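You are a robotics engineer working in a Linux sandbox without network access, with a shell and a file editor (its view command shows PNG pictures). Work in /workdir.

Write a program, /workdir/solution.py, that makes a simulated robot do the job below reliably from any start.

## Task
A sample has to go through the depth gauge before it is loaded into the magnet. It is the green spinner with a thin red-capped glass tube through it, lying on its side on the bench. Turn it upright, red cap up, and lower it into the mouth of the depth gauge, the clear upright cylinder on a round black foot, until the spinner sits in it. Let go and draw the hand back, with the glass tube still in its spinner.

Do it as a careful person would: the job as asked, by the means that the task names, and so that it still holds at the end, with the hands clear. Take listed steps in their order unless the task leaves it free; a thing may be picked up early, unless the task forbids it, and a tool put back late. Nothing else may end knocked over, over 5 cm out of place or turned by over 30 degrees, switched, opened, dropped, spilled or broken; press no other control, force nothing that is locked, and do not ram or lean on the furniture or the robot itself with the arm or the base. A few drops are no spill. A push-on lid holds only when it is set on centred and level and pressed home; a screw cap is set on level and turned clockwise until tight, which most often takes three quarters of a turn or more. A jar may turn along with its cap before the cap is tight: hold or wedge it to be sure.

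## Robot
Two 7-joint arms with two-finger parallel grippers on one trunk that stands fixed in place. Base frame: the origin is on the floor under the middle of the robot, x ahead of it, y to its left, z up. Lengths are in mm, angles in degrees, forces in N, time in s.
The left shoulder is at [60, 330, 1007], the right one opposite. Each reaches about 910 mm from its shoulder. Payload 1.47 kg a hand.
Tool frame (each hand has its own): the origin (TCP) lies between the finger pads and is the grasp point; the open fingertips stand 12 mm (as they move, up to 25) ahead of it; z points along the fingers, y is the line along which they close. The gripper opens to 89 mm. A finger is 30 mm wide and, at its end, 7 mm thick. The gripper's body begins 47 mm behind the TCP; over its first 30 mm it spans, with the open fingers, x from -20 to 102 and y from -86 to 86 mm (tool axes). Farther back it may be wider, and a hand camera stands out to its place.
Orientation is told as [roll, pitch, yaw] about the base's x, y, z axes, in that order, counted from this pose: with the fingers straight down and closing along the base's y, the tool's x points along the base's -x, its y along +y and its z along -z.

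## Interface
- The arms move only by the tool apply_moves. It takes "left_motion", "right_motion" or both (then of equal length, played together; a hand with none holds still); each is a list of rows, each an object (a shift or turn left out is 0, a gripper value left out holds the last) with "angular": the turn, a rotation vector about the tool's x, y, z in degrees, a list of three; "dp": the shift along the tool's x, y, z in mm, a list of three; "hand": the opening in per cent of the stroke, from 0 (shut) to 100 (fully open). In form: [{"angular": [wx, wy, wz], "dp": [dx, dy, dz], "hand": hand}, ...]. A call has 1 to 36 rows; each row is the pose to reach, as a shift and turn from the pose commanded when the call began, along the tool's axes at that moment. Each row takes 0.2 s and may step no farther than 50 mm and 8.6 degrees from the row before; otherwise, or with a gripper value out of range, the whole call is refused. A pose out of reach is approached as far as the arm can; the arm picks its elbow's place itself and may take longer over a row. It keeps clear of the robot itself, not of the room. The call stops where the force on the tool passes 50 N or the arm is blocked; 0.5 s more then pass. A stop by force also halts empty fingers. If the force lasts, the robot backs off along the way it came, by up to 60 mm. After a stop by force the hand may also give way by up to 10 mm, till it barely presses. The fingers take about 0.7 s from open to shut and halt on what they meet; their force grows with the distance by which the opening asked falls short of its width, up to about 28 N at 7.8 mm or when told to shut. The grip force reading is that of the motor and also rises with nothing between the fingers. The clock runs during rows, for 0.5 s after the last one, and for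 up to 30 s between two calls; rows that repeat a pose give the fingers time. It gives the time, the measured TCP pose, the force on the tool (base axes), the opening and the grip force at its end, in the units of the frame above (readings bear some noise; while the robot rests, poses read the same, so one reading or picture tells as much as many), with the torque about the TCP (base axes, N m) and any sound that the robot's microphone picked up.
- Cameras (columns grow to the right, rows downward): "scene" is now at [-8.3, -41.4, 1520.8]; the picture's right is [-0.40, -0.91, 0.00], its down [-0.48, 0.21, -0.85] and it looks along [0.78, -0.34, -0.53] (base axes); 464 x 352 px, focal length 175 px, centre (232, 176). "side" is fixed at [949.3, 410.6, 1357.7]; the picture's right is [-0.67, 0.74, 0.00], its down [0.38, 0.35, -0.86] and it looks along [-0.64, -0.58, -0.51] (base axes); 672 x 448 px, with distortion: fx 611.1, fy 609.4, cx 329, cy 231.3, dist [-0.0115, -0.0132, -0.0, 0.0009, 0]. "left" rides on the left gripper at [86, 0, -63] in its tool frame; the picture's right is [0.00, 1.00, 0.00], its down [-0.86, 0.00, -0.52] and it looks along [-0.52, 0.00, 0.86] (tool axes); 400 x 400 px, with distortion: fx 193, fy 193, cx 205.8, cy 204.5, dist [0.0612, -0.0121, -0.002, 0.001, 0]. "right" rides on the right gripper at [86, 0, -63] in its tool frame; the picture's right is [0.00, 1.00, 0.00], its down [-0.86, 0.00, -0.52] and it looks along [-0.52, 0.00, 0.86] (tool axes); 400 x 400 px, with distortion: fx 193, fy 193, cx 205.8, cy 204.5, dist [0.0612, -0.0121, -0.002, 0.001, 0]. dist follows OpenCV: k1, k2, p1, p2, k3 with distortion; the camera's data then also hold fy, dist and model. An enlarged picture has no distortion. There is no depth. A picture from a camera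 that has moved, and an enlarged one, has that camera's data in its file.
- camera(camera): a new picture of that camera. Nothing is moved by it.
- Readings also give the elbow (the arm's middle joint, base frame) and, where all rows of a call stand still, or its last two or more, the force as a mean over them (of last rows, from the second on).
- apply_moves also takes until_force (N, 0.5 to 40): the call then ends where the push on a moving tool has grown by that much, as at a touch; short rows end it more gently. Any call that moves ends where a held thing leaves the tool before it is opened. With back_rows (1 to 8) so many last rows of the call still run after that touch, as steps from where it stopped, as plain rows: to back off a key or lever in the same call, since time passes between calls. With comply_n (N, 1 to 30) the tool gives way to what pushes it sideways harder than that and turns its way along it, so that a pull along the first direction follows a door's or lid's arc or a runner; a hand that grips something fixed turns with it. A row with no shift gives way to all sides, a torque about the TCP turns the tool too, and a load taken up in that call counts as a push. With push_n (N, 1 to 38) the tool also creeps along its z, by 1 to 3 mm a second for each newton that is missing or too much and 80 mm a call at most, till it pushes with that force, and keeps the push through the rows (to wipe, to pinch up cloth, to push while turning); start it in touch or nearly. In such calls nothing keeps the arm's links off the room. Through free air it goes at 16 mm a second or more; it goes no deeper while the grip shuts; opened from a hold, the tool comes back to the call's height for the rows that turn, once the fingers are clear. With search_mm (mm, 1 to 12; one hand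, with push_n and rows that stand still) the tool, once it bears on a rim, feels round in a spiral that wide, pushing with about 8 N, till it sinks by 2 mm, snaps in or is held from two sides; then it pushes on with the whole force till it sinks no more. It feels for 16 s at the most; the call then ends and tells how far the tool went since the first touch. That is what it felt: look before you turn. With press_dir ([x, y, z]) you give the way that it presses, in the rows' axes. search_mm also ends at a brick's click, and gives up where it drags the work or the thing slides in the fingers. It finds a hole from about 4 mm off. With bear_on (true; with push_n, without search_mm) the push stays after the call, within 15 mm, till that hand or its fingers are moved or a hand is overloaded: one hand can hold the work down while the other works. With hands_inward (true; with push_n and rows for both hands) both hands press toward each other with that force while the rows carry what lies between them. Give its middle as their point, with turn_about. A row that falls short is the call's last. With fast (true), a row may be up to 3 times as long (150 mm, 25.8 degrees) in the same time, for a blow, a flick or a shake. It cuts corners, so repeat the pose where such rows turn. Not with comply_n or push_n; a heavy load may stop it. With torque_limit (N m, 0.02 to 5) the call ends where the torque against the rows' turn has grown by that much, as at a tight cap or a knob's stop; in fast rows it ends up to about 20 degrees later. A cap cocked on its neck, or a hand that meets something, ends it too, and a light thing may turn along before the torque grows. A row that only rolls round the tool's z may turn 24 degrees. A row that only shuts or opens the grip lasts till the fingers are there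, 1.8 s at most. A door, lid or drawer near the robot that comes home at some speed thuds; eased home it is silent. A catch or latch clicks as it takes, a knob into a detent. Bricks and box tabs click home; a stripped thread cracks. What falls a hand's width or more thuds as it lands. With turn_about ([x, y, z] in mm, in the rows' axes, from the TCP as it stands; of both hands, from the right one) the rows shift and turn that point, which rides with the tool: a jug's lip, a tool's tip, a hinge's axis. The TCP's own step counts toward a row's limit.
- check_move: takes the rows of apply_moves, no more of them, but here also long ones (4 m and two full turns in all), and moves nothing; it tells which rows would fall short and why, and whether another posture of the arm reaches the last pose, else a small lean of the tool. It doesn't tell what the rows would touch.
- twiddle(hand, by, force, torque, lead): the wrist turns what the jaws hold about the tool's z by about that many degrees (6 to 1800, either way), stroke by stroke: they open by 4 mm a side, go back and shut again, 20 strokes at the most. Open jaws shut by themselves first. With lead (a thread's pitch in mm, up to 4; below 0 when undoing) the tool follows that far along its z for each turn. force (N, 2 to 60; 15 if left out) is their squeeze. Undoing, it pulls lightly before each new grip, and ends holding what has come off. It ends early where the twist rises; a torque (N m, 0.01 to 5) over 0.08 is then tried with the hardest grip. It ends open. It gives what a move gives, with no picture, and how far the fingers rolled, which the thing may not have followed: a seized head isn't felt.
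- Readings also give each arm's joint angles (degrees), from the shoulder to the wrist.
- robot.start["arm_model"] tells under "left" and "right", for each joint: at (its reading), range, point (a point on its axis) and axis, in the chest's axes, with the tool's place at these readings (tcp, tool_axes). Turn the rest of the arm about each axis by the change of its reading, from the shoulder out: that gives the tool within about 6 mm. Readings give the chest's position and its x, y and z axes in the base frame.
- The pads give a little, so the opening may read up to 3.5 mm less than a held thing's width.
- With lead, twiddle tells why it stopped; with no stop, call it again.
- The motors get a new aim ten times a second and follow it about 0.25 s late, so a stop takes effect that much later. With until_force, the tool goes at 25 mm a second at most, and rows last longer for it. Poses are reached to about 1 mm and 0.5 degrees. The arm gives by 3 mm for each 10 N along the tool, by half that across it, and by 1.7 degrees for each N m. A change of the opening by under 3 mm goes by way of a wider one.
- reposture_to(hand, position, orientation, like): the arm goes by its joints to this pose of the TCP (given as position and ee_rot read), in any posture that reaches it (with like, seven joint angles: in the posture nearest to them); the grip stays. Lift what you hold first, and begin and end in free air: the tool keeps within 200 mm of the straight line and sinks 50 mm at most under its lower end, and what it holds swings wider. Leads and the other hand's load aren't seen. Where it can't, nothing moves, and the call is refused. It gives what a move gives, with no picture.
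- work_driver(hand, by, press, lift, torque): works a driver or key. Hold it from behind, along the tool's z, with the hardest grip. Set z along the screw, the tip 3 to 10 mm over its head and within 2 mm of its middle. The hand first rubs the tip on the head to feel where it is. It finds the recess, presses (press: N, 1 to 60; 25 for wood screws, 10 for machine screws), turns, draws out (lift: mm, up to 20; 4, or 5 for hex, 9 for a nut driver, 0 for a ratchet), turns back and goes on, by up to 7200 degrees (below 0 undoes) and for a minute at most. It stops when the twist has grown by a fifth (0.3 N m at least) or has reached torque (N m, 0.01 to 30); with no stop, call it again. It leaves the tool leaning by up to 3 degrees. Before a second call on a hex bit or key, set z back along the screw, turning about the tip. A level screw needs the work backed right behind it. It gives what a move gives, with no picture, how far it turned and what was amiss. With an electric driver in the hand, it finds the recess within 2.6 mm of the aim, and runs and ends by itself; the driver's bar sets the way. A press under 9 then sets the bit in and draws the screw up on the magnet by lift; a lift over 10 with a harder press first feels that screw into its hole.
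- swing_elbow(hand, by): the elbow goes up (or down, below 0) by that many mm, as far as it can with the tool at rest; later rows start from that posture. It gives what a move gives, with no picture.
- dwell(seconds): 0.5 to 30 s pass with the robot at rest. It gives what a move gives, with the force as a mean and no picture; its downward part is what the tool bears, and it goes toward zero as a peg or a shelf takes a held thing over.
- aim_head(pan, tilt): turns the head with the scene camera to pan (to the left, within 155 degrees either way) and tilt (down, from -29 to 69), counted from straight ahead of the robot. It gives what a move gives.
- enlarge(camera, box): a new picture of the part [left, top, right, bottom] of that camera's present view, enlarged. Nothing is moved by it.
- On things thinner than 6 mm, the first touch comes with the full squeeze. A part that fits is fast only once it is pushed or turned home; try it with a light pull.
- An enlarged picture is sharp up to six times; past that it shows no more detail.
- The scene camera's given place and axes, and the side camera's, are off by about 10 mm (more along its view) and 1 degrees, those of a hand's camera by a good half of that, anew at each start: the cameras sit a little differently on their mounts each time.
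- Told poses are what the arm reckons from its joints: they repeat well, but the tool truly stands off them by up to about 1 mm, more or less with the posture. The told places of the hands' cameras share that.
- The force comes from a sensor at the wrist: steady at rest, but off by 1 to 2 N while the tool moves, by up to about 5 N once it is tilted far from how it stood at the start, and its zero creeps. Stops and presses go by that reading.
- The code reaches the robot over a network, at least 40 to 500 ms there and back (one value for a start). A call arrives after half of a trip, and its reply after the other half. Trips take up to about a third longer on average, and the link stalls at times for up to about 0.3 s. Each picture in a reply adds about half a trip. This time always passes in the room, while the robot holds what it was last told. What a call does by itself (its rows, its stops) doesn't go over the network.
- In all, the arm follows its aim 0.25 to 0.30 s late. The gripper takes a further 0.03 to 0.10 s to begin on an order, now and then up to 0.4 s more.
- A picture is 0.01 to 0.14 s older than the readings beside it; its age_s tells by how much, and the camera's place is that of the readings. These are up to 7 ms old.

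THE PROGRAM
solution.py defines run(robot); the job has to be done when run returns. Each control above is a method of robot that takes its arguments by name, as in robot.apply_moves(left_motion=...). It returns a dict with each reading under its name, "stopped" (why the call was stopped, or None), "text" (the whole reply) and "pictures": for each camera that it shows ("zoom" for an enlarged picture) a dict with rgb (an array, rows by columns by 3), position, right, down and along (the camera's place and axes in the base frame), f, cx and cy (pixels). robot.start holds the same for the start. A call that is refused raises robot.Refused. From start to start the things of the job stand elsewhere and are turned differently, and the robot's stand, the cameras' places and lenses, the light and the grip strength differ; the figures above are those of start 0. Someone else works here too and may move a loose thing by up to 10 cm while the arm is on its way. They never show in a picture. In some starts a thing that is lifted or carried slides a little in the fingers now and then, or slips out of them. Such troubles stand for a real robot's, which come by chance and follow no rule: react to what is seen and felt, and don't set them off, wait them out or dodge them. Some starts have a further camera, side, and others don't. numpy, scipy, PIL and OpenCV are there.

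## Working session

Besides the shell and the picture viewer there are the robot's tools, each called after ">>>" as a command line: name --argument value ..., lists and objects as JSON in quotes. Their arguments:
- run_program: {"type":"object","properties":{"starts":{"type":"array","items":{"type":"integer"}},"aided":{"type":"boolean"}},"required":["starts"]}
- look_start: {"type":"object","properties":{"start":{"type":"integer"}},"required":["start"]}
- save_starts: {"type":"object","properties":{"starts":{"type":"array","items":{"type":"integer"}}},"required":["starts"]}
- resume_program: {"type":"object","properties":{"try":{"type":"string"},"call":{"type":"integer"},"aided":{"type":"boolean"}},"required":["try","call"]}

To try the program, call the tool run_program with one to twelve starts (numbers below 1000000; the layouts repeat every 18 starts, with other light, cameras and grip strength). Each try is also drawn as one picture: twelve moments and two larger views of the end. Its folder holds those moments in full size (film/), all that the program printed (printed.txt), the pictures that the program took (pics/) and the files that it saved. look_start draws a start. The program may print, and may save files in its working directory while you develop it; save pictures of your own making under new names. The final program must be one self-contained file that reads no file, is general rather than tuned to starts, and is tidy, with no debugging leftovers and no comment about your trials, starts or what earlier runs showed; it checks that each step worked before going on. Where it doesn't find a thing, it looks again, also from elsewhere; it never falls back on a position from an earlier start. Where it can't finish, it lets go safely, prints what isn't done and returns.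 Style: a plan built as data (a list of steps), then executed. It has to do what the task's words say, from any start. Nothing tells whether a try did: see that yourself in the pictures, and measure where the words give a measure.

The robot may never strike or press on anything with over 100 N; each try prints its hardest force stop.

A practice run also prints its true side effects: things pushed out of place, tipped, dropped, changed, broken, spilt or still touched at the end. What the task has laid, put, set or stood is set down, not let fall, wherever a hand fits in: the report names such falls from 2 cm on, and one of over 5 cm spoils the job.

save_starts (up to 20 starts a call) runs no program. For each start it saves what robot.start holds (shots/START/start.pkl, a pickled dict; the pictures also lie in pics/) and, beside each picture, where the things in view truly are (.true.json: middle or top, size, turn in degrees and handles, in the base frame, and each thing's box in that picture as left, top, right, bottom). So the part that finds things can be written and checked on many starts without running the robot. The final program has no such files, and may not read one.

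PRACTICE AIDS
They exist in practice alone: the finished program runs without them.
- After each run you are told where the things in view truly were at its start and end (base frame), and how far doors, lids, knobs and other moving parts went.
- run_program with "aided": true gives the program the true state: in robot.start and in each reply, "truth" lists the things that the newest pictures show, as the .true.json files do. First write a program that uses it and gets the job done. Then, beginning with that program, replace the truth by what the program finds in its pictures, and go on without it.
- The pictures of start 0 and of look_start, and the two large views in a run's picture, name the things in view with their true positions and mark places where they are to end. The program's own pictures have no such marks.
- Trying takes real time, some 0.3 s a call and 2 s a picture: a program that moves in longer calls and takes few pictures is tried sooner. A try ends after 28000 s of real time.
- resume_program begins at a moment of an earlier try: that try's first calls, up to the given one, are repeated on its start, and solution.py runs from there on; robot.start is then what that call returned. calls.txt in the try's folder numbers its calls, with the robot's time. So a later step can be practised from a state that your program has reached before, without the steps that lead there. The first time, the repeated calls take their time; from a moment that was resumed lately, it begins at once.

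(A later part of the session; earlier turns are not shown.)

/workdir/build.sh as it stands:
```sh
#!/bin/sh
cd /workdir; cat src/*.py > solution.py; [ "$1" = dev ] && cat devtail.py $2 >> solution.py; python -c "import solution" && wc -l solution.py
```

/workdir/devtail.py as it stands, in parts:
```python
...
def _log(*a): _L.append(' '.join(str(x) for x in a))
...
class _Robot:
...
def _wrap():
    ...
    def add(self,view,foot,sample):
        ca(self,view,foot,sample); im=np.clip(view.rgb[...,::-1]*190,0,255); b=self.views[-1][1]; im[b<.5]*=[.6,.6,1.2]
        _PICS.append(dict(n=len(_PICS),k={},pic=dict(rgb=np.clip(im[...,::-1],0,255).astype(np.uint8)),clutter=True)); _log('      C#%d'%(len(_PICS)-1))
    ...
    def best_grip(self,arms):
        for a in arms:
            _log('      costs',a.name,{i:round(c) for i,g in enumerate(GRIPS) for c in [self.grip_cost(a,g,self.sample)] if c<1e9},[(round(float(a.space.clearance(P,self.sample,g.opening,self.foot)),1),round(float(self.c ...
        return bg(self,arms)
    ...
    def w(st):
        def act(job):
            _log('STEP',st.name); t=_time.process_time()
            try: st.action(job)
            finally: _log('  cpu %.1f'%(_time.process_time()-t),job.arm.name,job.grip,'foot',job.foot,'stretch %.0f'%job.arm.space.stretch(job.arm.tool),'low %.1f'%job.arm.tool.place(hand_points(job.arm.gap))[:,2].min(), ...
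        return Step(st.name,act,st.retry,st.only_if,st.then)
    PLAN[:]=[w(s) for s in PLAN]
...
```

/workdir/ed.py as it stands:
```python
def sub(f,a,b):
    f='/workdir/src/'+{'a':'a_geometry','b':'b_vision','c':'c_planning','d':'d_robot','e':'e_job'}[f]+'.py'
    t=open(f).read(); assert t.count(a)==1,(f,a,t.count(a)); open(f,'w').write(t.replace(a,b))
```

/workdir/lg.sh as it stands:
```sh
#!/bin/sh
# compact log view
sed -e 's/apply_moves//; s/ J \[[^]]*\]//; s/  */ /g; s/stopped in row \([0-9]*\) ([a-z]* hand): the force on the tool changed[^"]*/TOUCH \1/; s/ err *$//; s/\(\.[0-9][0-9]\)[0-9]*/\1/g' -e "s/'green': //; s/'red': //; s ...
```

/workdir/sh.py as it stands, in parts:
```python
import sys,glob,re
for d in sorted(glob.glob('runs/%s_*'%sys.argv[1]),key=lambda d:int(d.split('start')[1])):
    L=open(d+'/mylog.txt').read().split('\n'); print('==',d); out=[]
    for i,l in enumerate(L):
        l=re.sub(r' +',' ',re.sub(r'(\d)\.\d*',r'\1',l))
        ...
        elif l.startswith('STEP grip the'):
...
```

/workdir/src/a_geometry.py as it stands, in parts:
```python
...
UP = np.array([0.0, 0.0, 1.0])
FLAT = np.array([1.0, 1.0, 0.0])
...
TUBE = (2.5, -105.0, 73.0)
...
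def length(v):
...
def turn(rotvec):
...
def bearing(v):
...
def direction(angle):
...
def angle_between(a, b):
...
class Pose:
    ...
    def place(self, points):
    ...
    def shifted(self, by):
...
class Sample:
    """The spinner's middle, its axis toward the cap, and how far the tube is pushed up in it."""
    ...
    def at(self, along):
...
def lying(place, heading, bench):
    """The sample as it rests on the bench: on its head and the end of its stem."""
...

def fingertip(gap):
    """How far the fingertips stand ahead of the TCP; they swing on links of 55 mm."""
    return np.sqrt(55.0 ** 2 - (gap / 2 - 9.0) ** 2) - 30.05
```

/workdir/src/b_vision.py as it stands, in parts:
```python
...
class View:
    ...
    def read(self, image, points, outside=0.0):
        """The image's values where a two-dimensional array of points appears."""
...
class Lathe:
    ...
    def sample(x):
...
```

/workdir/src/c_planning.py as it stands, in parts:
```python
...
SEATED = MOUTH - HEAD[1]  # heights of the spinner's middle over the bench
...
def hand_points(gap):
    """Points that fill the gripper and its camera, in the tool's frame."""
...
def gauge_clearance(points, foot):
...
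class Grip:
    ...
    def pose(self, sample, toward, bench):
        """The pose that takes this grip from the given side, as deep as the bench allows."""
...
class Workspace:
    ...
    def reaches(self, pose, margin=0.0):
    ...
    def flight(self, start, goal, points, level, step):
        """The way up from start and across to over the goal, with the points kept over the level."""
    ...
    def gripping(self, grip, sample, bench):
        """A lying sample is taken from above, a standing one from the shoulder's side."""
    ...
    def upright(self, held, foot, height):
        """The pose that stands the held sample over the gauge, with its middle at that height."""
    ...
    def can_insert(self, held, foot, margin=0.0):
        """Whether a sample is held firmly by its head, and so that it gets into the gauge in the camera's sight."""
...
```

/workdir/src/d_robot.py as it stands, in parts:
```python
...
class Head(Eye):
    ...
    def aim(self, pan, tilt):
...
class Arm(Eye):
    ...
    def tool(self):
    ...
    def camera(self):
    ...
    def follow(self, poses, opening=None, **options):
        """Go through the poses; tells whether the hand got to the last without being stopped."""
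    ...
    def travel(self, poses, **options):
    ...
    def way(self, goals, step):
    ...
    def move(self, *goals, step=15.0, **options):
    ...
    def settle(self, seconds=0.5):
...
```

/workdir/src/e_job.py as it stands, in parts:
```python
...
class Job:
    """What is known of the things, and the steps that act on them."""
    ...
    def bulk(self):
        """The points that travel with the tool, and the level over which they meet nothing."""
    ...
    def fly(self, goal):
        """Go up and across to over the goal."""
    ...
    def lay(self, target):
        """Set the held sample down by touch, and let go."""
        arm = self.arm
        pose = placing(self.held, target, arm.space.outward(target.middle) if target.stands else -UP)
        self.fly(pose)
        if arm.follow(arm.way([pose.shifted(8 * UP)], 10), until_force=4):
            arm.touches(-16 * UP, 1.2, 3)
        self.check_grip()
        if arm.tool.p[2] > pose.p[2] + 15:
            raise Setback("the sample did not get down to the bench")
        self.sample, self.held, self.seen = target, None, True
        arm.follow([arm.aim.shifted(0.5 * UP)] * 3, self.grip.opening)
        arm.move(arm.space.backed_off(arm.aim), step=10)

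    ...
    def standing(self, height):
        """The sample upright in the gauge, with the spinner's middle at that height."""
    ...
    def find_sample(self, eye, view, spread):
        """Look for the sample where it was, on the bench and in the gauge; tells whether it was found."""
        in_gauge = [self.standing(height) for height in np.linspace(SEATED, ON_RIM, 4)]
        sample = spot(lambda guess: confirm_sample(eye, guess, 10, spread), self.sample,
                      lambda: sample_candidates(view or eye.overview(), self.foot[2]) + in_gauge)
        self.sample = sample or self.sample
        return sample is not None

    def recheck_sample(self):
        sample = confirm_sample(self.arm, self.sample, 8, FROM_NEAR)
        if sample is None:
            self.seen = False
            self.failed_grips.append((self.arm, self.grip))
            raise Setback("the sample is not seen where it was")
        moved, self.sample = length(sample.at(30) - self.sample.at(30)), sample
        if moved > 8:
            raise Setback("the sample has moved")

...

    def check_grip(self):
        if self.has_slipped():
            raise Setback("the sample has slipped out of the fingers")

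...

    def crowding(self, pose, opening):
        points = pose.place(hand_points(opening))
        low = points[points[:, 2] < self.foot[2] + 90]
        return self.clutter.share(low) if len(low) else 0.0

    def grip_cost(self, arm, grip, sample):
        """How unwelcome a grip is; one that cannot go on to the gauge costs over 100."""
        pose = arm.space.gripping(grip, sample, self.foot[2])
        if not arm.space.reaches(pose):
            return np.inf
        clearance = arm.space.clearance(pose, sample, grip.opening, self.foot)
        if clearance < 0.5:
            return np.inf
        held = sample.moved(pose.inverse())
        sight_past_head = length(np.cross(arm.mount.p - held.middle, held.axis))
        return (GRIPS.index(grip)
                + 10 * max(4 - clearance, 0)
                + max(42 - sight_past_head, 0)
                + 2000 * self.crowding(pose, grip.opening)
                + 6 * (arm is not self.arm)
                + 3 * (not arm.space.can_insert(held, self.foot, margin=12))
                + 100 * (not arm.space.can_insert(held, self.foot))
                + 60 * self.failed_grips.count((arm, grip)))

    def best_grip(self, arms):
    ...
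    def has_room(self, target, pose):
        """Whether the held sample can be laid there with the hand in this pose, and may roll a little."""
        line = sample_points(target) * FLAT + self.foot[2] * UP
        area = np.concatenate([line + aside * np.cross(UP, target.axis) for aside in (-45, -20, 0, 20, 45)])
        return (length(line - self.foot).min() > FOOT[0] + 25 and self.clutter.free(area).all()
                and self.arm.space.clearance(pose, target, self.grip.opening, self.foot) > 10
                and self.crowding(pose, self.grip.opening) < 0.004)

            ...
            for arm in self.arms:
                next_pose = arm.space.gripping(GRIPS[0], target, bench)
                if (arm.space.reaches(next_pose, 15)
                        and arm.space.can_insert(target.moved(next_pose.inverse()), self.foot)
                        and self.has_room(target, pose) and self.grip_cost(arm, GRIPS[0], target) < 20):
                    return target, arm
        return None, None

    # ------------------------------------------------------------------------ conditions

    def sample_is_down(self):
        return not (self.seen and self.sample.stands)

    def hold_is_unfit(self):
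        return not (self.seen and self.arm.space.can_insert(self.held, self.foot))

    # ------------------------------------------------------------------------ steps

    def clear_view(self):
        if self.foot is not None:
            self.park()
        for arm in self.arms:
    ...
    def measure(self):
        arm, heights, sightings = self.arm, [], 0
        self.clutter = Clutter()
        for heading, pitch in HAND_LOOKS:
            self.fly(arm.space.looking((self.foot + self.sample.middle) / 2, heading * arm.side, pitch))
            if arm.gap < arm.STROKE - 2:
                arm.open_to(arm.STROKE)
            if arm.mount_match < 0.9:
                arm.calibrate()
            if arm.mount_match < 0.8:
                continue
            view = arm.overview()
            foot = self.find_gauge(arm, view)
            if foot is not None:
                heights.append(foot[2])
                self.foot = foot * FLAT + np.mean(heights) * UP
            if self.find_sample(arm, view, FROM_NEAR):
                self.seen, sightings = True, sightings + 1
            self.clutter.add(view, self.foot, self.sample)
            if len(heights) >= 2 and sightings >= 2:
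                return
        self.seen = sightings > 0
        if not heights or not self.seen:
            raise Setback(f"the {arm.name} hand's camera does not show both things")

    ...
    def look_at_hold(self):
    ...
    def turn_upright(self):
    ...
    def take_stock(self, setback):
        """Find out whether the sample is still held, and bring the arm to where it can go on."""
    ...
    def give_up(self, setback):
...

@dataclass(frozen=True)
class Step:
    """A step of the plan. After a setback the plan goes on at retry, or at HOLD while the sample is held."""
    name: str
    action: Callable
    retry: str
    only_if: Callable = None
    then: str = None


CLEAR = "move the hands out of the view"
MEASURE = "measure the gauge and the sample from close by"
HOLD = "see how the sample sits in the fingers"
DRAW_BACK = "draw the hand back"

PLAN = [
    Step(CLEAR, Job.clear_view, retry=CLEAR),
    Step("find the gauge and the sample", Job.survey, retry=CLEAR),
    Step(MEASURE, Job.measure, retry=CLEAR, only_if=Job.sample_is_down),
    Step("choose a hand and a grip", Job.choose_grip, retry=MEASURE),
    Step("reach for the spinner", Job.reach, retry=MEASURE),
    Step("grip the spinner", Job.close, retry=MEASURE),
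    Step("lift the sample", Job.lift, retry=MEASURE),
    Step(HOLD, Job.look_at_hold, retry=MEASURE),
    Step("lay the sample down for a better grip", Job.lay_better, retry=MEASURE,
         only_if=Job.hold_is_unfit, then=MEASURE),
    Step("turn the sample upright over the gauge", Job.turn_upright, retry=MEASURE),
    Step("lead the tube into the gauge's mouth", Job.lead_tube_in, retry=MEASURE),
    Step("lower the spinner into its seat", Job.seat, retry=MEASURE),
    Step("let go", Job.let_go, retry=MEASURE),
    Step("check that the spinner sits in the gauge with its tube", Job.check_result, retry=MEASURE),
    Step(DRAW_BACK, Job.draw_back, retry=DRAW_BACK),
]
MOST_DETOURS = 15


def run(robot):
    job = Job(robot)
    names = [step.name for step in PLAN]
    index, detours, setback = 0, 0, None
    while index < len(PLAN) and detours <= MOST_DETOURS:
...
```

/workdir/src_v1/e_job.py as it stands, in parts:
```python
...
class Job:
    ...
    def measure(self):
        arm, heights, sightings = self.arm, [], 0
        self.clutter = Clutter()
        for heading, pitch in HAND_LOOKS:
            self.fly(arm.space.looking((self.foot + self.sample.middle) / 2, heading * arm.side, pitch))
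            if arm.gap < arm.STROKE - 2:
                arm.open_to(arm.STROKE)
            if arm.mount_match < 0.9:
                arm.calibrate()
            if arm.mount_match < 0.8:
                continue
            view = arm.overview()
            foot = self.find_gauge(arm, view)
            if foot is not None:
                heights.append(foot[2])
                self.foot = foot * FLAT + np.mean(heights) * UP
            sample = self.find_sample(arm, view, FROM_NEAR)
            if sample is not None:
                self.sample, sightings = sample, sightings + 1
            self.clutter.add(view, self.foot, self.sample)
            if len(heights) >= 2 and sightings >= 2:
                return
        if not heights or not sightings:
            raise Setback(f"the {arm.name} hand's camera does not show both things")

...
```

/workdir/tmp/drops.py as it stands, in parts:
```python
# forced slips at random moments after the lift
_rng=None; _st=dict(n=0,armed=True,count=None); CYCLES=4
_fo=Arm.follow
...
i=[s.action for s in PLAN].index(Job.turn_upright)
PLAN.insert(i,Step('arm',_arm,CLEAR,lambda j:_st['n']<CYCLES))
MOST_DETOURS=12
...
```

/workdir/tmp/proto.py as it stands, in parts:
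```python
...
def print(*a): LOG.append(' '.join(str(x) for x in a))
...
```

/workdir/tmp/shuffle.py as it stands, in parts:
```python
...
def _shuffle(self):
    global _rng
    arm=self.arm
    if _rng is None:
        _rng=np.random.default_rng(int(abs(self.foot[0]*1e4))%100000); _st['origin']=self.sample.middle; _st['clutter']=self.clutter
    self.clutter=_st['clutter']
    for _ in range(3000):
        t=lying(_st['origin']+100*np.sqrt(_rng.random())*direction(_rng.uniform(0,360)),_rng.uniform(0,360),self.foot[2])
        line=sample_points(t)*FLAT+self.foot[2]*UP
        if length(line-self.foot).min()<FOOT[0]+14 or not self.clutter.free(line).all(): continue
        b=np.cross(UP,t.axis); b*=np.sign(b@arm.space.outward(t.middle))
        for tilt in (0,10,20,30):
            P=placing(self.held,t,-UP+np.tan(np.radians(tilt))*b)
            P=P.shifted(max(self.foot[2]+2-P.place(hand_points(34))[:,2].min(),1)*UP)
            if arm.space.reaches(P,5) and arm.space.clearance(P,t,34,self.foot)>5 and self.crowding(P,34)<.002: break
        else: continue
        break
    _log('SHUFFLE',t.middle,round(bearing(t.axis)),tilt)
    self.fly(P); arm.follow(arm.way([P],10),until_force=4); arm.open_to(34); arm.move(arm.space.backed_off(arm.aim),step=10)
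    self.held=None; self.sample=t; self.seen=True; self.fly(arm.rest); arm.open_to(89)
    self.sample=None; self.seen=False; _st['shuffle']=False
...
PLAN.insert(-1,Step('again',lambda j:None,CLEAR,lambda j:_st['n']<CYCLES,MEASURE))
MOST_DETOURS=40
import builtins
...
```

```bash
cd /workdir && python - <<'E'
from ed import sub
sub('e','''length(sample.at(30) - self.sample.at(30)), sample''','''length((sample.at(30) - self.sample.at(30)) * FLAT), sample''')
sub('e','''    def sample_is_down(self):
        return not (self.seen and self.sample.stands)

''','')
sub('e','''    # ------------------------------------------------------------------------ conditions

    def hold_is_unfit(self):
        return not (self.seen and self.arm.space.can_insert(self.held, self.foot))

''','')
sub('e','''    def check_grip(self):''','''    def hold_is_unfit(self):
        return not (self.seen and self.arm.space.can_insert(self.held, self.foot))

    def check_grip(self):''')
sub('e','''                self.seen, sightings = True, sightings + 1
            self.clutter.add(view, self.foot, self.sample)
            if len(heights) >= 2 and sightings >= 2:
''','''                self.seen, sightings = True, sightings + 1
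            if self.sample.stands:
                self.sample = self.standing(max(self.sample.middle[2] - self.foot[2], SEATED))
            self.clutter.add(view, self.foot, self.sample)
            if len(heights) >= 2 and sightings >= (1 if self.sample.stands else 2):
''')
t=open('src/e_job.py').read()
t=t[:t.index('@dataclass(frozen=True)\nclass Step')]+'''@dataclass(frozen=True)
class Step:
    name: str
    action: Callable
    retry: str  # where the plan goes on after a setback; while the sample is held, it goes on at HOLD
    tries: int = 8
    only_if: Callable = None
    then: str = None  # where the plan goes on instead of at the next step


CLEAR = "move the hands out of the view"
MEASURE = "measure the gauge and the sample from close by"
HOLD = "see how the sample sits in the fingers"
DRAW_BACK = "draw the hand back"

PLAN = [
    Step(CLEAR, Job.clear_view, retry=CLEAR, tries=3),
    Step("find the gauge and the sample", Job.survey, retry=CLEAR, tries=2),
    Step(MEASURE, Job.measure, retry=CLEAR, tries=3),
    Step("choose a hand and a grip", Job.choose_grip, retry=MEASURE, tries=3),
    Step("reach for the spinner", Job.reach, retry=MEASURE),
    Step("grip the spinner", Job.close, retry=MEASURE),
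    Step("lift the sample", Job.lift, retry=MEASURE),
    Step(HOLD, Job.look_at_hold, retry=MEASURE),
    Step("lay the sample down for a better grip", Job.lay_better, retry=MEASURE,
         only_if=Job.hold_is_unfit, then=MEASURE),
    Step("turn the sample upright over the gauge", Job.turn_upright, retry=MEASURE),
    Step("lead the tube into the gauge's mouth", Job.lead_tube_in, retry=MEASURE),
    Step("lower the spinner into its seat", Job.seat, retry=MEASURE),
    Step("let go", Job.let_go, retry=MEASURE),
    Step("check that the spinner sits in the gauge with its tube", Job.check_result, retry=MEASURE, tries=3),
    Step(DRAW_BACK, Job.draw_back, retry=DRAW_BACK, tries=3),
]


def run(robot):
    job = Job(robot)
    names = [step.name for step in PLAN]
    tries_left = [step.tries for step in PLAN]
    index, setback = 0, None
    while index < len(PLAN) and tries_left[index] > 0:
        step, jump = PLAN[index], None
        try:
            if setback is not None:
                job.take_stock(setback)
                setback, jump = None, step.retry if job.held is None else HOLD
            elif step.only_if is None or step.only_if(job):
                step.action(job)
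                jump = step.then
                tries_left[index] -= jump is not None
            index = index + 1 if jump is None else names.index(jump)
        except (Setback, robot.Refused) as error:
            print(f"Could not {step.name}: {error}.")
            setback = error
            tries_left[index] -= 1
    if index == len(PLAN):
        print("Done: the spinner sits upright in the depth gauge with its tube, and the hands are clear.")
        return
    try:
        job.give_up(setback)
    except (Setback, robot.Refused) as error:
        print(f"Could not clear the hands: {error}.")
    print("Not done: " + "; ".join(step.name for step in PLAN[index:] if step.then is None) + ".")
'''
open('src/e_job.py','w').write(t)
t=open('devtail.py').read().replace("Step(st.name,act,st.retry,st.only_if,st.then)","Step(st.name,act,st.retry,st.tries,st.only_if,st.then)"); open('devtail.py','w').write(t)
t=open('tmp/shuffle.py').read().replace("CLEAR,lambda","CLEAR,20,lambda").replace("MOST_DETOURS=40","import dataclasses\nPLAN[:]=[dataclasses.replace(s,tries=2*s.tries) for s in PLAN]"); open('tmp/shuffle.py','w').write(t)
t=t.replace("100*np.sqrt(_rng.random())*direction(_rng.uniform(0,360))","_rng.uniform(60,100)*direction(_rng.uniform(-60,60))").replace("(0,10,20,30)","(0,10,20,30,40)").replace("CYCLES=4","CYCLES=3").replace("_rng.uniform(0,360),self.foot","_rng.choice([-85,-85,-70,90,0,180])+_rng.uniform(-15,15),self.foot"); open('tmp/far.py','w').write(t)
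t=open('tmp/drops.py').read().replace("CLEAR,lambda","CLEAR,20,lambda"); open('tmp/drops.py','w').write(t)
E
./build.sh dev tmp/far.py
```

```text
1450 solution.py
```

>>> run_program --starts '[2,5,11,20,23,4]' --aided true

```text
start 2: the program ran to its end; ended at 514 s after 306 calls; force stops 0; side effects: none; picture: runs/014_start2/film.png
truly, at the start (base frame, mm): loaded spinner middle [693.0, 15.0, 811.0], turned -11.0 degrees; depth gauge top [880.0, -5.0, 881.0], turned -90.0 degrees
truly, at the end (base frame, mm): loaded spinner middle [881.0, -5.0, 918.0], turned 55.0 degrees; depth gauge top [880.0, -5.0, 881.0], turned -90.0 degrees

start 5: the program ran to its end; ended at 551 s after 394 calls; force stops 0; side effects: none; picture: runs/014_start5/film.png
truly, at the start (base frame, mm): loaded spinner middle [693.0, 65.0, 811.0], turned -11.0 degrees; depth gauge top [880.0, 48.0, 881.0], turned -90.0 degrees
truly, at the end (base frame, mm): loaded spinner middle [880.0, 48.0, 918.0], turned 41.0 degrees; depth gauge top [880.0, 48.0, 881.0], turned -90.0 degrees

start 11: the program ran to its end; ended at 695 s after 376 calls; force stops 0; side effects: none; picture: runs/014_start11/film.png
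truly, at the start (base frame, mm): loaded spinner middle [693.0, 15.0, 811.0], turned -11.0 degrees; depth gauge top [880.0, 86.0, 881.0], turned -90.0 degrees
truly, at the end (base frame, mm): loaded spinner middle [880.0, 87.0, 918.0], turned -34.0 degrees; depth gauge top [880.0, 86.0, 881.0], turned -90.0 degrees

start 20: the program ran to its end; ended at 660 s after 396 calls; force stops 0; side effects: none; picture: runs/014_start20/film.png
truly, at the start (base frame, mm): loaded spinner middle [693.0, 15.0, 811.0], turned -11.0 degrees; depth gauge top [880.0, -5.0, 881.0], turned -90.0 degrees
truly, at the end (base frame, mm): loaded spinner middle [879.0, -5.0, 918.0], turned -25.0 degrees; depth gauge top [880.0, -5.0, 881.0], turned -90.0 degrees

start 23: the program ran to its end; ended at 475 s after 322 calls; force stops 0; side effects: none; picture: runs/014_start23/film.png
truly, at the start (base frame, mm): loaded spinner middle [693.0, 65.0, 811.0], turned -11.0 degrees; depth gauge top [880.0, 48.0, 881.0], turned -90.0 degrees; mounted red-capped tube middle [691.0, 80.0, 810.0], turned -11.0 degrees
truly, at the end (base frame, mm): loaded spinner middle [880.0, 48.0, 918.0], turned -46.0 degrees; depth gauge top [880.0, 48.0, 881.0], turned -90.0 degrees

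start 4: the program ran to its end; ended at 577 s after 451 calls; force stops 0; side effects: none; picture: runs/014_start4/film.png
truly, at the start (base frame, mm): loaded spinner middle [693.0, 15.0, 811.0], turned -11.0 degrees; depth gauge top [828.0, 40.0, 881.0], turned -90.0 degrees
truly, at the end (base frame, mm): loaded spinner middle [828.0, 40.0, 918.0], turned 44.0 degrees; depth gauge top [828.0, 40.0, 881.0], turned -90.0 degrees
```

```bash
cd /workdir; python sh.py 014 | cut -c1-700
```

```text
== runs/014_start2
<r 30 17 1 0> SHUFFLE [763 -50 811] 100 20 <l 21 20 1 20> SEATED [881 -4 918] [880 -5 881] 178
 <l 30 17 1 0> SHUFFLE [745 49 812] -85 30 <r 21 20 1 12> SEATED [881 -5 918] [880 -5 881] 349
 <r 30 17 1 0> SHUFFLE [749 -57 811] -81 10 <r 21 20 1 12> SEATED [881 -5 918] [880 -5 881] 506
 !Done: the spinner si.. the spinner sits upright in the depth gauge with its tube, 
== runs/014_start4
<r 30 17 1 0> SHUFFLE [752 89 810] -67 40 <r 34 17 1 0> SEATED [828 40 918] [828 40 881] 243
 <r 34 17 1 0> SHUFFLE [765 -28 810] -172 30 <r 30 17 1 0> SEATED [829 40 918] [828 40 881] 420
 <r 30 17 1 0> SHUFFLE [767 -16 810] -77 30 <r 21 20 1 20> SEATED [828 40 918] [828 40 881] 570
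 !Done: the spinner si.. the spinner sits upright in the depth gauge with its tube, 
== runs/014_start5
<r 30 17 1 0> SHUFFLE [754 35 811] 99 40 !Could not shuffle: t.. the right hand was stopped (stopped in row 9 (right hand):  <r 30 17 1 0> SHUFFLE [759 68 811] -165 30 <l 30 17 1 0> SEATED [880 48 918] [880 48 881] 221
 <l 30 17 1 0> SHUFFLE [744 130 811 ] -74 20 <l 29 -20 1 0> <l 30 17 1 0> SEATED [880 48 918] [880 48 881] 405
 <l 30 17 1 0> SHUFFLE [751 75 811] -98 20 <r 21 20 1 20> SEATED [880 48 918] [880 48 881] 544
 !Done: the spinner si.. the spinner sits upright in the depth gauge with its tube, 
== runs/014_start11
<l 25 0 1 0> SHUFFLE [744 95 810] 77 10 <l 21 20 1 12> SEATED [880 86 918] [880 86 881] 206
 <l 30 17 1 0> SHUFFLE [733 -37 810] -98 30 <r 30 17 1 0> <l 30 17 1 0> SEATED [880 86 918] [880 86 881] 433
 <l 30 17 1 0> SHUFFLE [751 -39 810] -171 10 <l 30 17 1 0> !Could not turn the s.. the left hand was stopped (stopped in row 8 (left hand): th <l 30 17 1 0> SEATED [880 87 918] [880 86 881] 686
 !Done: the spinner si.. the spinner sits upright in the depth gauge with its tube, 
== runs/014_start20
<r 30 17 1 0> SHUFFLE [764 12 811] -83 20 <r 21 20 1 20> SEATED [881 -4 918] [880 -5 881] 168
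 <r 30 17 1 0> SHUFFLE [731 75 811] 167 10 <r 21 20 1 12> SEATED [880 -4 918] [880 -5 881] 352
 <r 30 17 1 0> SHUFFLE [768 3 811] -82 20 <l 29 -20 1 12> !Could not see how th.. the sample has slipped out of the fingers. <l 29 -20 1 12> <r 30 17 1 0> SEATED [879 -5 918] [880 -5 881] 652
 !Done: the spinner si.. the spinner sits upright in the depth gauge with its tube, 
== runs/014_start23
<r 30 17 1 0> SHUFFLE [756 10 811 ] -83 20 <r 21 20 1 12> SEATED [880 48 918] [880 48 881] 147
 <r 30 17 1 0> SHUFFLE [748 123 811] -65 30 <l 34 -45 1 0> <l 30 17 1 0> SEATED [880 47 918] [880 48 881] 341
 <l 30 17 1 0> SHUFFLE [778 54 811] -99 30 <r 21 20 1 20> SEATED [880 48 918] [880 48 881] 468
 !Done: the spinner si.. the spinner sits upright in the depth gauge with its tube, 
```

```bash
cd /workdir && ./lg.sh 014_start11 | sed -n 4,48p | cut -c1-330
```

```text
STEP find the gauge and the sample
 8.0 aim_head right 0 {'pan': 0, 'tilt': 43} -> [379.6, -329.8, 1151.8] F [0.1, 0.4, 0.0] gap 88.8 [] [693. 15. 811.]
 9.3 dwell right 0 {'seconds': 0.5} -> [379.6, -329.8, 1151.8] F [0.2, 0.3, -0.1] gap 88.8 [] [693. 15. 811.]
 G#1 [824. 82. 840.] -> [891.94 89.98 791.49] 0.88 err [11.94 3.98 -8.51]
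 S#2 [705.09 14.1 802.89] -> [705.45 17.02 802.4 ] [ 0.1 -0.99 0.09] 0.1 {0.95, 0.98, 0.96} err [12.45 2.02 -8.6 ]
STEP measure the gauge and the sample from close by
 17.5 right 20 [383.51 331.08 159.99] -> [711.9, 52.6, 993.5] F [-0.3, 0.1, -0.3] gap 88.8 [] [693. 15. 811.]
 18.8 dwell right 0 {'seconds': 0.5} -> [711.8, 52.7, 993.3] F [-0.2, 0.3, -0.2] gap 88.8 [] [693. 15. 811.]
 M#4 [-3.03 -3.81 0.08] [-0.18 0.25 0.34] 0.99
 G#6 [891.94 89.98 791.49] -> [880. 85.73 799.72] 0.84 err [ 0. -0.27 -0.28]
 G#7 [880. 85.73 799.72] -> [880. 85.72 799.75] 0.85 err [ 0. -0.28 -0.25]
 S#8 [705.45 17.02 802.4 ] -> [702.62 15.56 811.41] [ 0.12 -0.98 0.15] 0.1 {0.31, 0.0, 0.46} err [9.62 0.56 0.41]
 S#9 [702.62 15.56 811.41] -> [692.33 14.73 810.48] [ 0.1 -0.99 0.09] -0.2 {1.0, 0.78, 0.98} err [-0.67 -0.27 -0.52]
 S#10 [692.33 14.73 810.48] -> [692.26 14.76 810.36] [ 0.1 -0.99 0.08] 0.0 {1.0, 0.78, 0.98} err [-0.74 -0.24 -0.64]
 C#11
 28.0 right 11 [-80.46 57.8 -81.21] -> [599.0, -4.4, 1012.5] F [0.4, 0.1, -0.1] gap 88.8 [] [693. 15. 811.]
 29.4 dwell right 0 {'seconds': 0.5} -> [599.0, -4.5, 1012.7] F [0.5, 0.1, 0.1] gap 88.8 [] [693. 15. 811.]
 G#13 [880. 85.72 799.75] -> [880.38 84.78 800.23] 1.0 err [ 0.38 -1.22 0.23]
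 S#14 [692.26 14.76 810.36] -> [692.26 14.08 811.55] [ 0.1 -0.99 0.08] -0.1 {0.95, 1.0, 1.0} err [-0.74 -0.92 0.55]
 C#15
STEP choose a hand and a grip
 costs right {0: 103, 1: 104, 2: 105, 3: 106, 4: 107, 5: 108, 8: 111, 9: 112, 12: 115, 16: 119, 17: 120, 20: 123, 22: 125, 23: 126, 24: 127, 25: 128, 26: 129, 27: 130, 28: 131, 30: 133, 31: 134, 32: 135, 33: 136, 34: 137, 35: 138, 36: 139} [(118.0, 0.0), (114.3, 0.0), (119.8, 0.0)]
 costs left {6: 115, 7: 116, 10: 119, 11: 120, 13: 122, 14: 123, 15: 124, 18: 127, 19: 128, 21: 130, 22: 131, 23: 132, 26: 135, 27: 136, 29: 138, 30: 139, 31: 140, 32: 38, 33: 142, 34: 143, 35: 144, 37: 146} [(118.0, 0.0), (114.3, 0.0), (119.8, 0.0)]
 37.0 right 22 [292.87 295.43 -17.48] -> [380.9, -330.4, 1152.6] F [0.4, -0.3, 0.0] gap 88.8 [] [693. 15. 811.]
 38.4 dwell right 0 {'seconds': 0.5} -> [381.2, -330.1, 1152.6] F [0.3, 0.2, -0.1] gap 88.8 [] [693. 15. 811.]
 44.0 left 19 [ 280.56 -318.57 151.17] -> [699.5, 50.1, 1001.6] F [-0.2, 0.7, -0.2] gap 88.8 [] [693. 15. 811.]
 45.4 dwell right 0 {'seconds': 0.5} -> [381.2, -330.0, 1152.6] F [0.4, -0.1, 0.1] gap 88.8 [] [693. 15. 811.]
 M#17 [ 2.2 -1.63 -8.44] [-0.13 -0.07 0.17] 0.98
 G#19 [880.38 84.78 799.99] -> [880.42 86.46 799.14] 0.87 err [ 0.42 0.46 -0.86]
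 S#20 [692.26 14.08 811.55] -> [692.76 15.19 809.27] [ 0.1 -0.99 0.08] 0.2 {1.0, 0.81, 0.98} err [-0.24 0.19 -1.73]
 C#21
 52.5 left 11 [-39.38 -10.81 -40.64] -> [643.4, 61.3, 1011.6] F [-0.4, 0.0, 0.3] gap 88.8 [] [693. 15. 811.]
 53.9 dwell right 0 {'seconds': 0.5} -> [381.2, -330.0, 1152.6] F [0.2, 0.1, 0.3] gap 88.8 [] [693. 15. 811.]
 G#23 [880.42 86.46 799.14] -> [880.74 86.89 799.76] 0.87 err [ 0.74 0.89 -0.24]
 S#24 [692.76 15.19 809.27] -> [694.11 12.98 804.13] [ 0.1 -0.99 0.11] -0.0 {0.88, 0.72, 0.98} err [ 1.11 -2.02 -6.87]
 C#25
 costs left {6: 109, 7: 110, 10: 113, 11: 114, 13: 116, 14: 117, 15: 118, 18: 121, 19: 122, 21: 124, 22: 125, 23: 126, 26: 129, 27: 130, 29: 132, 30: 133, 31: 134, 32: 135, 33: 136, 34: 137, 35: 138, 37: 140} [(116.9, 0.0), (113.2, 0.0), (118.6, 0.0)]
STEP reach for the spinner
 61.3 left 22 [-54.82 43.34 15.67] -> [674.2, 8.1, 974.3] F [-0.2, 0.2, 0.5] gap 88.8 [] [693. 15. 811.]
 62.7 dwell right 0 {'seconds': 0.5} -> [381.2, -330.0, 1152.6] F [0.3, 0.0, 0.0] gap 88.8 [] [693. 15. 811.]
 G#26 [880.74 86.89 799.45] -> [879.69 86.85 798.59] 0.92 err [-0.31 0.85 -1.41]
 65.4 left 2 [0. 0. 0.] 38.20 -> [674.0, 8.2, 973.6] F [-0.2, 0.0, 0.3] gap 34.0 [] [693. 15. 811.]
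 70.4 left 11 {uf4} [ 2.89 -20.76 98.28] -> [696.2, -3.4, 876.6] F [-0.2, 0.3, 0.3] gap 34.0 [] [693. 15. 811.]
 71.8 dwell right 0 {'seconds': 0.5} -> [381.2, -330.1, 1152.6] F [0.4, -0.1, 0.0] gap 88.8 [] [693. 15. 811.]
 S#27 [694.11 12.98 804.13] -> [692.11 15.56 809.75] [ 0.1 -0.99 0.08] 0.2 {0.82, 1.0, 0.98} err [-0.89 0.56 -1.25]
```

```bash
cd /workdir && python - <<'E'
from ed import sub
sub('a','''def fingertip(gap):''','''def bedded(sample, eye, bench):
    """A sample that seems to lie flat, moved along the line of sight onto the bench."""
    flat, ray = lying(sample.middle, bearing(sample.axis), bench), sample.middle - eye
    rise = flat.middle[2] - sample.middle[2]
    if abs(rise) > 10 or angle_between(sample.axis, flat.axis) > 3:
        return sample
    return Sample(sample.middle + rise / ray[2] * ray, flat.axis, sample.slide)


def fingertip(gap):''')
sub('e','''        self.sample = sample or self.sample
        return sample is not None
''','''        if sample is not None:
            self.sample = bedded(sample, eye.camera.p, self.foot[2])
        return sample is not None
''')
sub('e','''                + 100 * (not arm.space.can_insert(held, self.foot))
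''','''                + 100 * (not arm.space.can_insert(held, self.foot))
                + 100 * (grip.tilt > 0)
''')
sub('e','''one that cannot go on to the gauge costs over 100.''','''a shallow one, or one that cannot go on to the gauge, costs over 100.''')
sub('e','''    def crowding(self, pose, opening):
        points = pose.place(hand_points(opening))
''','''    def crowding(self, points):
''')
sub('e','2000 * self.crowding(pose, grip.opening)','2000 * self.crowding(pose.place(hand_points(grip.opening)))')
sub('e','self.crowding(pose, self.grip.opening) < 0.004','self.crowding(pose.place(hand_points(self.grip.opening))) < 0.004')
sub('e','''        self.fly(pose)
        if arm.follow(arm.way([pose''','''        points = self.bulk()[0]
        low_way = arm.space.flight(arm.aim, pose, points, self.foot[2] + 25, 20)
        swept = np.concatenate([stop.place(points) for stop in low_way])
        if gauge_clearance(swept, self.foot) > 20 and self.crowding(swept) == 0:
            arm.travel(low_way)
        else:
            self.fly(pose)
        if arm.follow(arm.way([pose''')
t=open('devtail.py').read().replace("self.crowding(P,g.opening)","self.crowding(P.place(hand_points(g.opening)))"); open('devtail.py','w').write(t)
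for f in('far','shuffle'):
    t=open(f'tmp/{f}.py').read().replace("self.crowding(P,34)","self.crowding(P.place(hand_points(34)))"); open(f'tmp/{f}.py','w').write(t)
E
cat > tmp/moved.py <<'E'

# a thing seems to have been moved: the belief is shifted before a step
_st=dict(todo=None)
def _mk(step):
    def act(job):
        if _st['todo'] is None and job.foot is not None:
            r=_st['rng']=np.random.default_rng(int(abs(job.foot[0]*1e4))%100000)
            _st['todo']=[(k,w) for k,w in [('measure','s'),('measure','g'),('reach','s'),('reach','g'),('turn the','g')] if r.random()<.8]
        for k,w in list(_st['todo'] or []):
            if step.name.startswith(k):
                r=_st['rng']; _st['todo'].remove((k,w))
                for _ in range(100):
                    d=r.uniform(10,100)*direction(r.uniform(0,360)); s=Sample(job.sample.middle+d,turn([0,0,r.uniform(-30,30)])@job.sample.axis)
                    if k=='turn the' and not job.arm.space.can_insert(job.held,job.foot+d): continue
                    if (k,w)==('reach','s') and not job.arm.space.reaches(job.arm.space.gripping(job.grip,s,job.foot[2])): continue
                    if (k,w)==('reach','s') and job.grip_cost(job.arm,job.grip,s)>150: continue
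                    break
                _log('TEST',k,w,d[:2])
                if w=='s': job.sample=s
                else: job.foot=job.foot+d
                if k=='reach': break
        step.action(job)
    return Step(step.name,act,step.retry,step.tries,step.only_if,step.then)
PLAN[:]=[_mk(s) for s in PLAN]
import builtins
builtins.print=lambda *a,**k:None
E
./build.sh dev tmp/moved.py
```

```text
1458 solution.py
```

>>> run_program --starts '[1,2,4,5,6,11,15,16,17,29,7,13]' --aided true

```text
start 1: the program ran to its end; ended at 144 s after 107 calls; force stops 0; side effects: none; picture: runs/015_start1/film.png
truly, at the start (base frame, mm): loaded spinner middle [643.0, 15.0, 811.0], turned -11.0 degrees; depth gauge top [830.0, 99.0, 881.0], turned -90.0 degrees; tube cap middle [650.0, -56.0, 817.0], turned -11.0 degrees; mounted red-capped tube middle [641.0, 30.0, 810.0], turned -11.0 degrees
truly, at the end (base frame, mm): loaded spinner middle [830.0, 99.0, 918.0], turned 44.0 degrees; depth gauge top [830.0, 99.0, 881.0], turned -90.0 degrees

start 2: the program ran to its end; ended at 146 s after 101 calls; force stops 0; side effects: none; picture: runs/015_start2/film.png
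truly, at the start (base frame, mm): loaded spinner middle [693.0, 15.0, 811.0], turned -11.0 degrees; depth gauge top [880.0, -5.0, 881.0], turned -90.0 degrees
truly, at the end (base frame, mm): loaded spinner middle [880.0, -5.0, 918.0], turned 37.0 degrees; depth gauge top [880.0, -5.0, 881.0], turned -90.0 degrees

start 4: the program ran to its end; ended at 137 s after 97 calls; force stops 0; side effects: none; picture: runs/015_start4/film.png
truly, at the start (base frame, mm): loaded spinner middle [693.0, 15.0, 811.0], turned -11.0 degrees; depth gauge top [828.0, 40.0, 881.0], turned -90.0 degrees
truly, at the end (base frame, mm): loaded spinner middle [828.0, 39.0, 918.0], turned 40.0 degrees; depth gauge top [828.0, 40.0, 881.0], turned -90.0 degrees

start 5: the program ran to its end; ended at 118 s after 97 calls; force stops 0; side effects: none; picture: runs/015_start5/film.png
truly, at the start (base frame, mm): loaded spinner middle [693.0, 65.0, 811.0], turned -11.0 degrees; depth gauge top [880.0, 48.0, 881.0], turned -90.0 degrees
truly, at the end (base frame, mm): loaded spinner middle [880.0, 49.0, 918.0], turned 40.0 degrees; depth gauge top [880.0, 48.0, 881.0], turned -90.0 degrees

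start 6: the program ran to its end; ended at 142 s after 117 calls; force stops 0; side effects: none; picture: runs/015_start6/film.png
truly, at the start (base frame, mm): loaded spinner middle [693.0, 65.0, 811.0], turned -11.0 degrees; depth gauge top [812.0, 90.0, 881.0], turned -90.0 degrees
truly, at the end (base frame, mm): loaded spinner middle [812.0, 90.0, 918.0], turned 43.0 degrees; depth gauge top [812.0, 90.0, 881.0], turned -90.0 degrees

start 11: the program ran to its end; ended at 259 s after 147 calls; force stops 0; side effects: none; picture: runs/015_start11/film.png
truly, at the start (base frame, mm): loaded spinner middle [693.0, 15.0, 811.0], turned -11.0 degrees; depth gauge top [880.0, 86.0, 881.0], turned -90.0 degrees
truly, at the end (base frame, mm): loaded spinner middle [881.0, 86.0, 918.0], turned 56.0 degrees; depth gauge top [880.0, 86.0, 881.0], turned -90.0 degrees

start 15: the program ran to its end; ended at 161 s after 121 calls; force stops 0; side effects: none; picture: runs/015_start15/film.png
truly, at the start (base frame, mm): loaded spinner middle [693.0, 15.0, 811.0], turned -11.0 degrees; depth gauge top [793.0, 40.0, 881.0], turned -90.0 degrees
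truly, at the end (base frame, mm): loaded spinner middle [792.0, 41.0, 918.0], turned 41.0 degrees; depth gauge top [793.0, 40.0, 881.0], turned -90.0 degrees

start 16: the program ran to its end; ended at 145 s after 104 calls; force stops 0; side effects: none; picture: runs/015_start16/film.png
truly, at the start (base frame, mm): loaded spinner middle [643.0, 15.0, 811.0], turned -11.0 degrees; depth gauge top [785.0, 40.0, 881.0], turned -90.0 degrees; tube cap middle [650.0, -56.0, 817.0], turned -11.0 degrees; mounted red-capped tube middle [641.0, 30.0, 810.0], turned -11.0 degrees
truly, at the end (base frame, mm): loaded spinner middle [785.0, 40.0, 918.0], turned 43.0 degrees; depth gauge top [785.0, 40.0, 881.0], turned -90.0 degrees; tube cap middle [760.0, 466.0, 982.0], turned -90.0 degrees; tube cap middle [760.0, 498.0, 982.0], turned -90.0 degrees

start 17: the program ran to its end; ended at 132 s after 101 calls; force stops 0; side effects: none; picture: runs/015_start17/film.png
truly, at the start (base frame, mm): loaded spinner middle [643.0, -35.0, 811.0], turned -11.0 degrees; depth gauge top [830.0, 73.0, 881.0], turned -90.0 degrees; tube cap middle [650.0, -106.0, 817.0], turned -11.0 degrees; mounted red-capped tube middle [641.0, -20.0, 810.0], turned -11.0 degrees
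truly, at the end (base frame, mm): loaded spinner middle [830.0, 73.0, 918.0], turned 41.0 degrees; depth gauge top [830.0, 73.0, 881.0], turned -90.0 degrees

start 29: the program ran to its end; ended at 203 s after 125 calls; force stops 0; side effects: none; picture: runs/015_start29/film.png
truly, at the start (base frame, mm): loaded spinner middle [693.0, 15.0, 811.0], turned -11.0 degrees; depth gauge top [880.0, 86.0, 881.0], turned -90.0 degrees; tube cap middle [700.0, -56.0, 817.0], turned -11.0 degrees; mounted red-capped tube middle [691.0, 30.0, 810.0], turned -11.0 degrees
truly, at the end (base frame, mm): loaded spinner middle [880.0, 85.0, 918.0], turned -1.0 degrees; depth gauge top [880.0, 86.0, 881.0], turned -90.0 degrees

start 7: the program ran to its end; ended at 244 s after 148 calls; force stops 0; side effects: none; picture: runs/015_start7/film.png
truly, at the start (base frame, mm): loaded spinner middle [693.0, 15.0, 811.0], turned -11.0 degrees; depth gauge top [748.0, 40.0, 881.0], turned -90.0 degrees
truly, at the end (base frame, mm): loaded spinner middle [748.0, 40.0, 918.0], turned 42.0 degrees; depth gauge top [748.0, 40.0, 881.0], turned -90.0 degrees; tube cap middle [723.0, 530.0, 982.0], turned -90.0 degrees; tube cap middle [723.0, 562.0, 982.0], turned -90.0 degrees

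start 13: the program ran to its end; ended at 156 s after 90 calls; force stops 0; side effects: none; picture: runs/015_start13/film.png
truly, at the start (base frame, mm): loaded spinner middle [693.0, -36.0, 811.0], turned -10.0 degrees; depth gauge top [735.0, -20.0, 881.0], turned -90.0 degrees; bare spinner middle [708.0, 155.0, 843.0], turned -30.0 degrees
truly, at the end (base frame, mm): loaded spinner middle [736.0, -20.0, 918.0], turned 39.0 degrees; depth gauge top [735.0, -20.0, 881.0], turned -90.0 degrees; tube cap middle [693.0, 416.0, 982.0], turned -90.0 degrees; tube cap middle [693.0, 448.0, 982.0], turned -90.0 degrees; tube cap middle [693.0, 480.0, 982.0], turned -90.0 degrees; tube cap middle [693.0, 512.0, 982.0], turned -90.0 degrees; empty blue-capped tube middle [693.0, 416.0, 895.0], turned -90.0 degrees; tube cap middle [693.0, 544.0, 982.0], turned -90.0 degrees; empty white-capped tube middle [693.0, 448.0, 895.0], turned -90.0 degrees; filled yellow-capped tube middle [693.0, 480.0, 895.0], turned -90.0 degrees; tube cap middle [693.0, 576.0, 982.0], turned -90.0 degrees; filled green-capped tube middle [693.0, 512.0, 895.0], turned -90.0 degrees; bare spinner middle [708.0, 290.0, 843.0], turned -90.0 degrees
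```

```bash
cd /workdir; python sh.py 015 | sed 's/Could not //g; s/the spinner sits upright.*//' | cut -c1-700
```

```text
== runs/015_start1
TEST measure s [ 35 -78] TEST measure g [46 51] TEST reach s [-49 53] !reach for .. the sample is not seen where it was. TEST reach g [46 3] !reach for .. the gauge has moved. <r 30 12 1 0> !Done: the spinner si.. 
== runs/015_start2
TEST measure s [24 31] TEST measure g [77 60] TEST reach g [-20 57] !reach for .. the gauge has moved. <r 30 17 1 0> TEST turn the g [-10 12] !lead the t.. the gauge has moved. !Done: the spinner si.. 
== runs/015_start4
TEST measure g [ 21 -32] TEST reach s [-15 -2] !reach for .. the sample is not seen where it was. <r 30 12 1 0> TEST turn the g [ -6 -76] !lead the t.. the gauge has moved. !Done: the spinner si.. 
== runs/015_start5
TEST measure s [25 7] TEST reach g [ 54 -20] !reach for .. the gauge has moved. <r 30 17 1 0> TEST turn the g [ -6 -35] !lead the t.. the gauge has moved. !Done: the spinner si.. 
== runs/015_start6
TEST measure s [-36 51] TEST measure g [37 -2] TEST reach s [-56 15] !reach for .. the sample is not seen where it was. TEST reach g [-0 57] !reach for .. the gauge has moved. <r 30 17 1 0> TEST turn the g [ 52 -19 ] !lead the t.. the gauge has moved. !Done: the spinner si.. 
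== runs/015_start7
TEST measure s [ 44 -40] TEST measure g [ 67 -27 ] TEST reach s [ 19 -18] !reach for .. the sample is not seen where it was. TEST reach g [-98 0] !reach for .. the gauge has moved. <r 30 12 1 0> !see how th.. the sample has slipped out of the fingers. <r 30 12 1 0> TEST turn the g [-43 -88] !lead the t.. the gauge has moved. !Done: the spinner si.. 
== runs/015_start11
TEST measure s [-15 74] TEST measure g [ -2 -31] TEST reach g [-35 46] !reach for .. the gauge has moved. <r 30 17 1 0> <l 30 17 1 0> TEST turn the g [-28 -43] !turn the s.. the left hand was stopped (stopped in row 7 (left hand): th <l 30 17 1 0> !Done: the spinner si.. 
== runs/015_start13
TEST measure s [ 18 -16] TEST measure g [22 93] TEST reach g [23 36] !reach for .. the gauge has moved. <r 38 17 1 0> TEST turn the g [18 13] !lead the t.. the gauge has moved. !Done: the spinner si.. 
== runs/015_start15
TEST measure s [ -4 -94] TEST measure g [17 97] TEST reach s [-27 3] !reach for .. the sample is not seen where it was. TEST reach g [ 28 -52] !reach for .. the gauge has moved. <r 30 12 1 0> TEST turn the g [-23 60] !lead the t.. the gauge has moved. !Done: the spinner si.. 
== runs/015_start16
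TEST measure s [-69 -42] TEST measure g [76 46] TEST reach s [-14 -18] !reach for .. the sample is not seen where it was. TEST reach g [56 10] !reach for .. the gauge has moved. <r 30 12 1 0> !Done: the spinner si.. 
== runs/015_start17
TEST measure s [-1 65] TEST measure g [-89 35] TEST reach s [-45 -38] !reach for .. the sample is not seen where it was. TEST reach g [94 16] !reach for .. the gauge has moved. <r 30 12 1 0> !Done: the spinner si.. 
== runs/015_start29
TEST measure s [ 32 -51] TEST measure g [ 39 -45] TEST reach s [23 -8 ] !reach for .. the sample has moved. <r 30 17 1 0> <l 30 17 1 0> TEST turn the g [17 79] !lead the t.. the gauge has moved. !Done: the spinner si.. 
```

```bash
cd /workdir && cat > tmp/slide.py <<'E'

def _press(self):
    arm=self.arm; spot_=self.foot-[70,0,0]
    P=arm.space.upright(self.held,spot_,-TUBE[1]+4)
    self.fly(P); arm.move(P,step=10); arm.settle()
    for i in range(14):
        arm.follow([arm.aim.shifted(-1*UP)]); arm.settle()
        _log('TEST',i,arm.tool.p[2],arm.reading['right_contact_force'],_T.get('loaded spinner'),_T.get('tube cap'),_T.get('mounted red-capped tube'))
        if arm.reading['right_contact_force'][2]>14: break
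    arm.move(arm.aim.shifted(30*UP)); self.look_at_hold(); _log('TEST',self.held); self.turn_upright()
i=[s.action for s in PLAN].index(Job.turn_upright)
PLAN.insert(i,Step('press',_press,CLEAR,1))
E
./build.sh dev tmp/slide.py
```

```text
1444 solution.py
```

>>> run_program --starts '[17]' --aided true

```text
start 17: the program ran to its end; ended at 120 s after 95 calls; force stops 0; side effects: none; picture: runs/016_start17/film.png
truly, at the start (base frame, mm): loaded spinner middle [643.0, -35.0, 811.0], turned -11.0 degrees; depth gauge top [830.0, 73.0, 881.0], turned -90.0 degrees; tube cap middle [650.0, -106.0, 817.0], turned -11.0 degrees; mounted red-capped tube middle [641.0, -20.0, 810.0], turned -11.0 degrees
truly, at the end (base frame, mm): loaded spinner middle [830.0, 73.0, 918.0], turned 41.0 degrees; depth gauge top [830.0, 73.0, 881.0], turned -90.0 degrees
Done: the spinner sits upright in the depth gauge with its tube, and the hands are clear.
```

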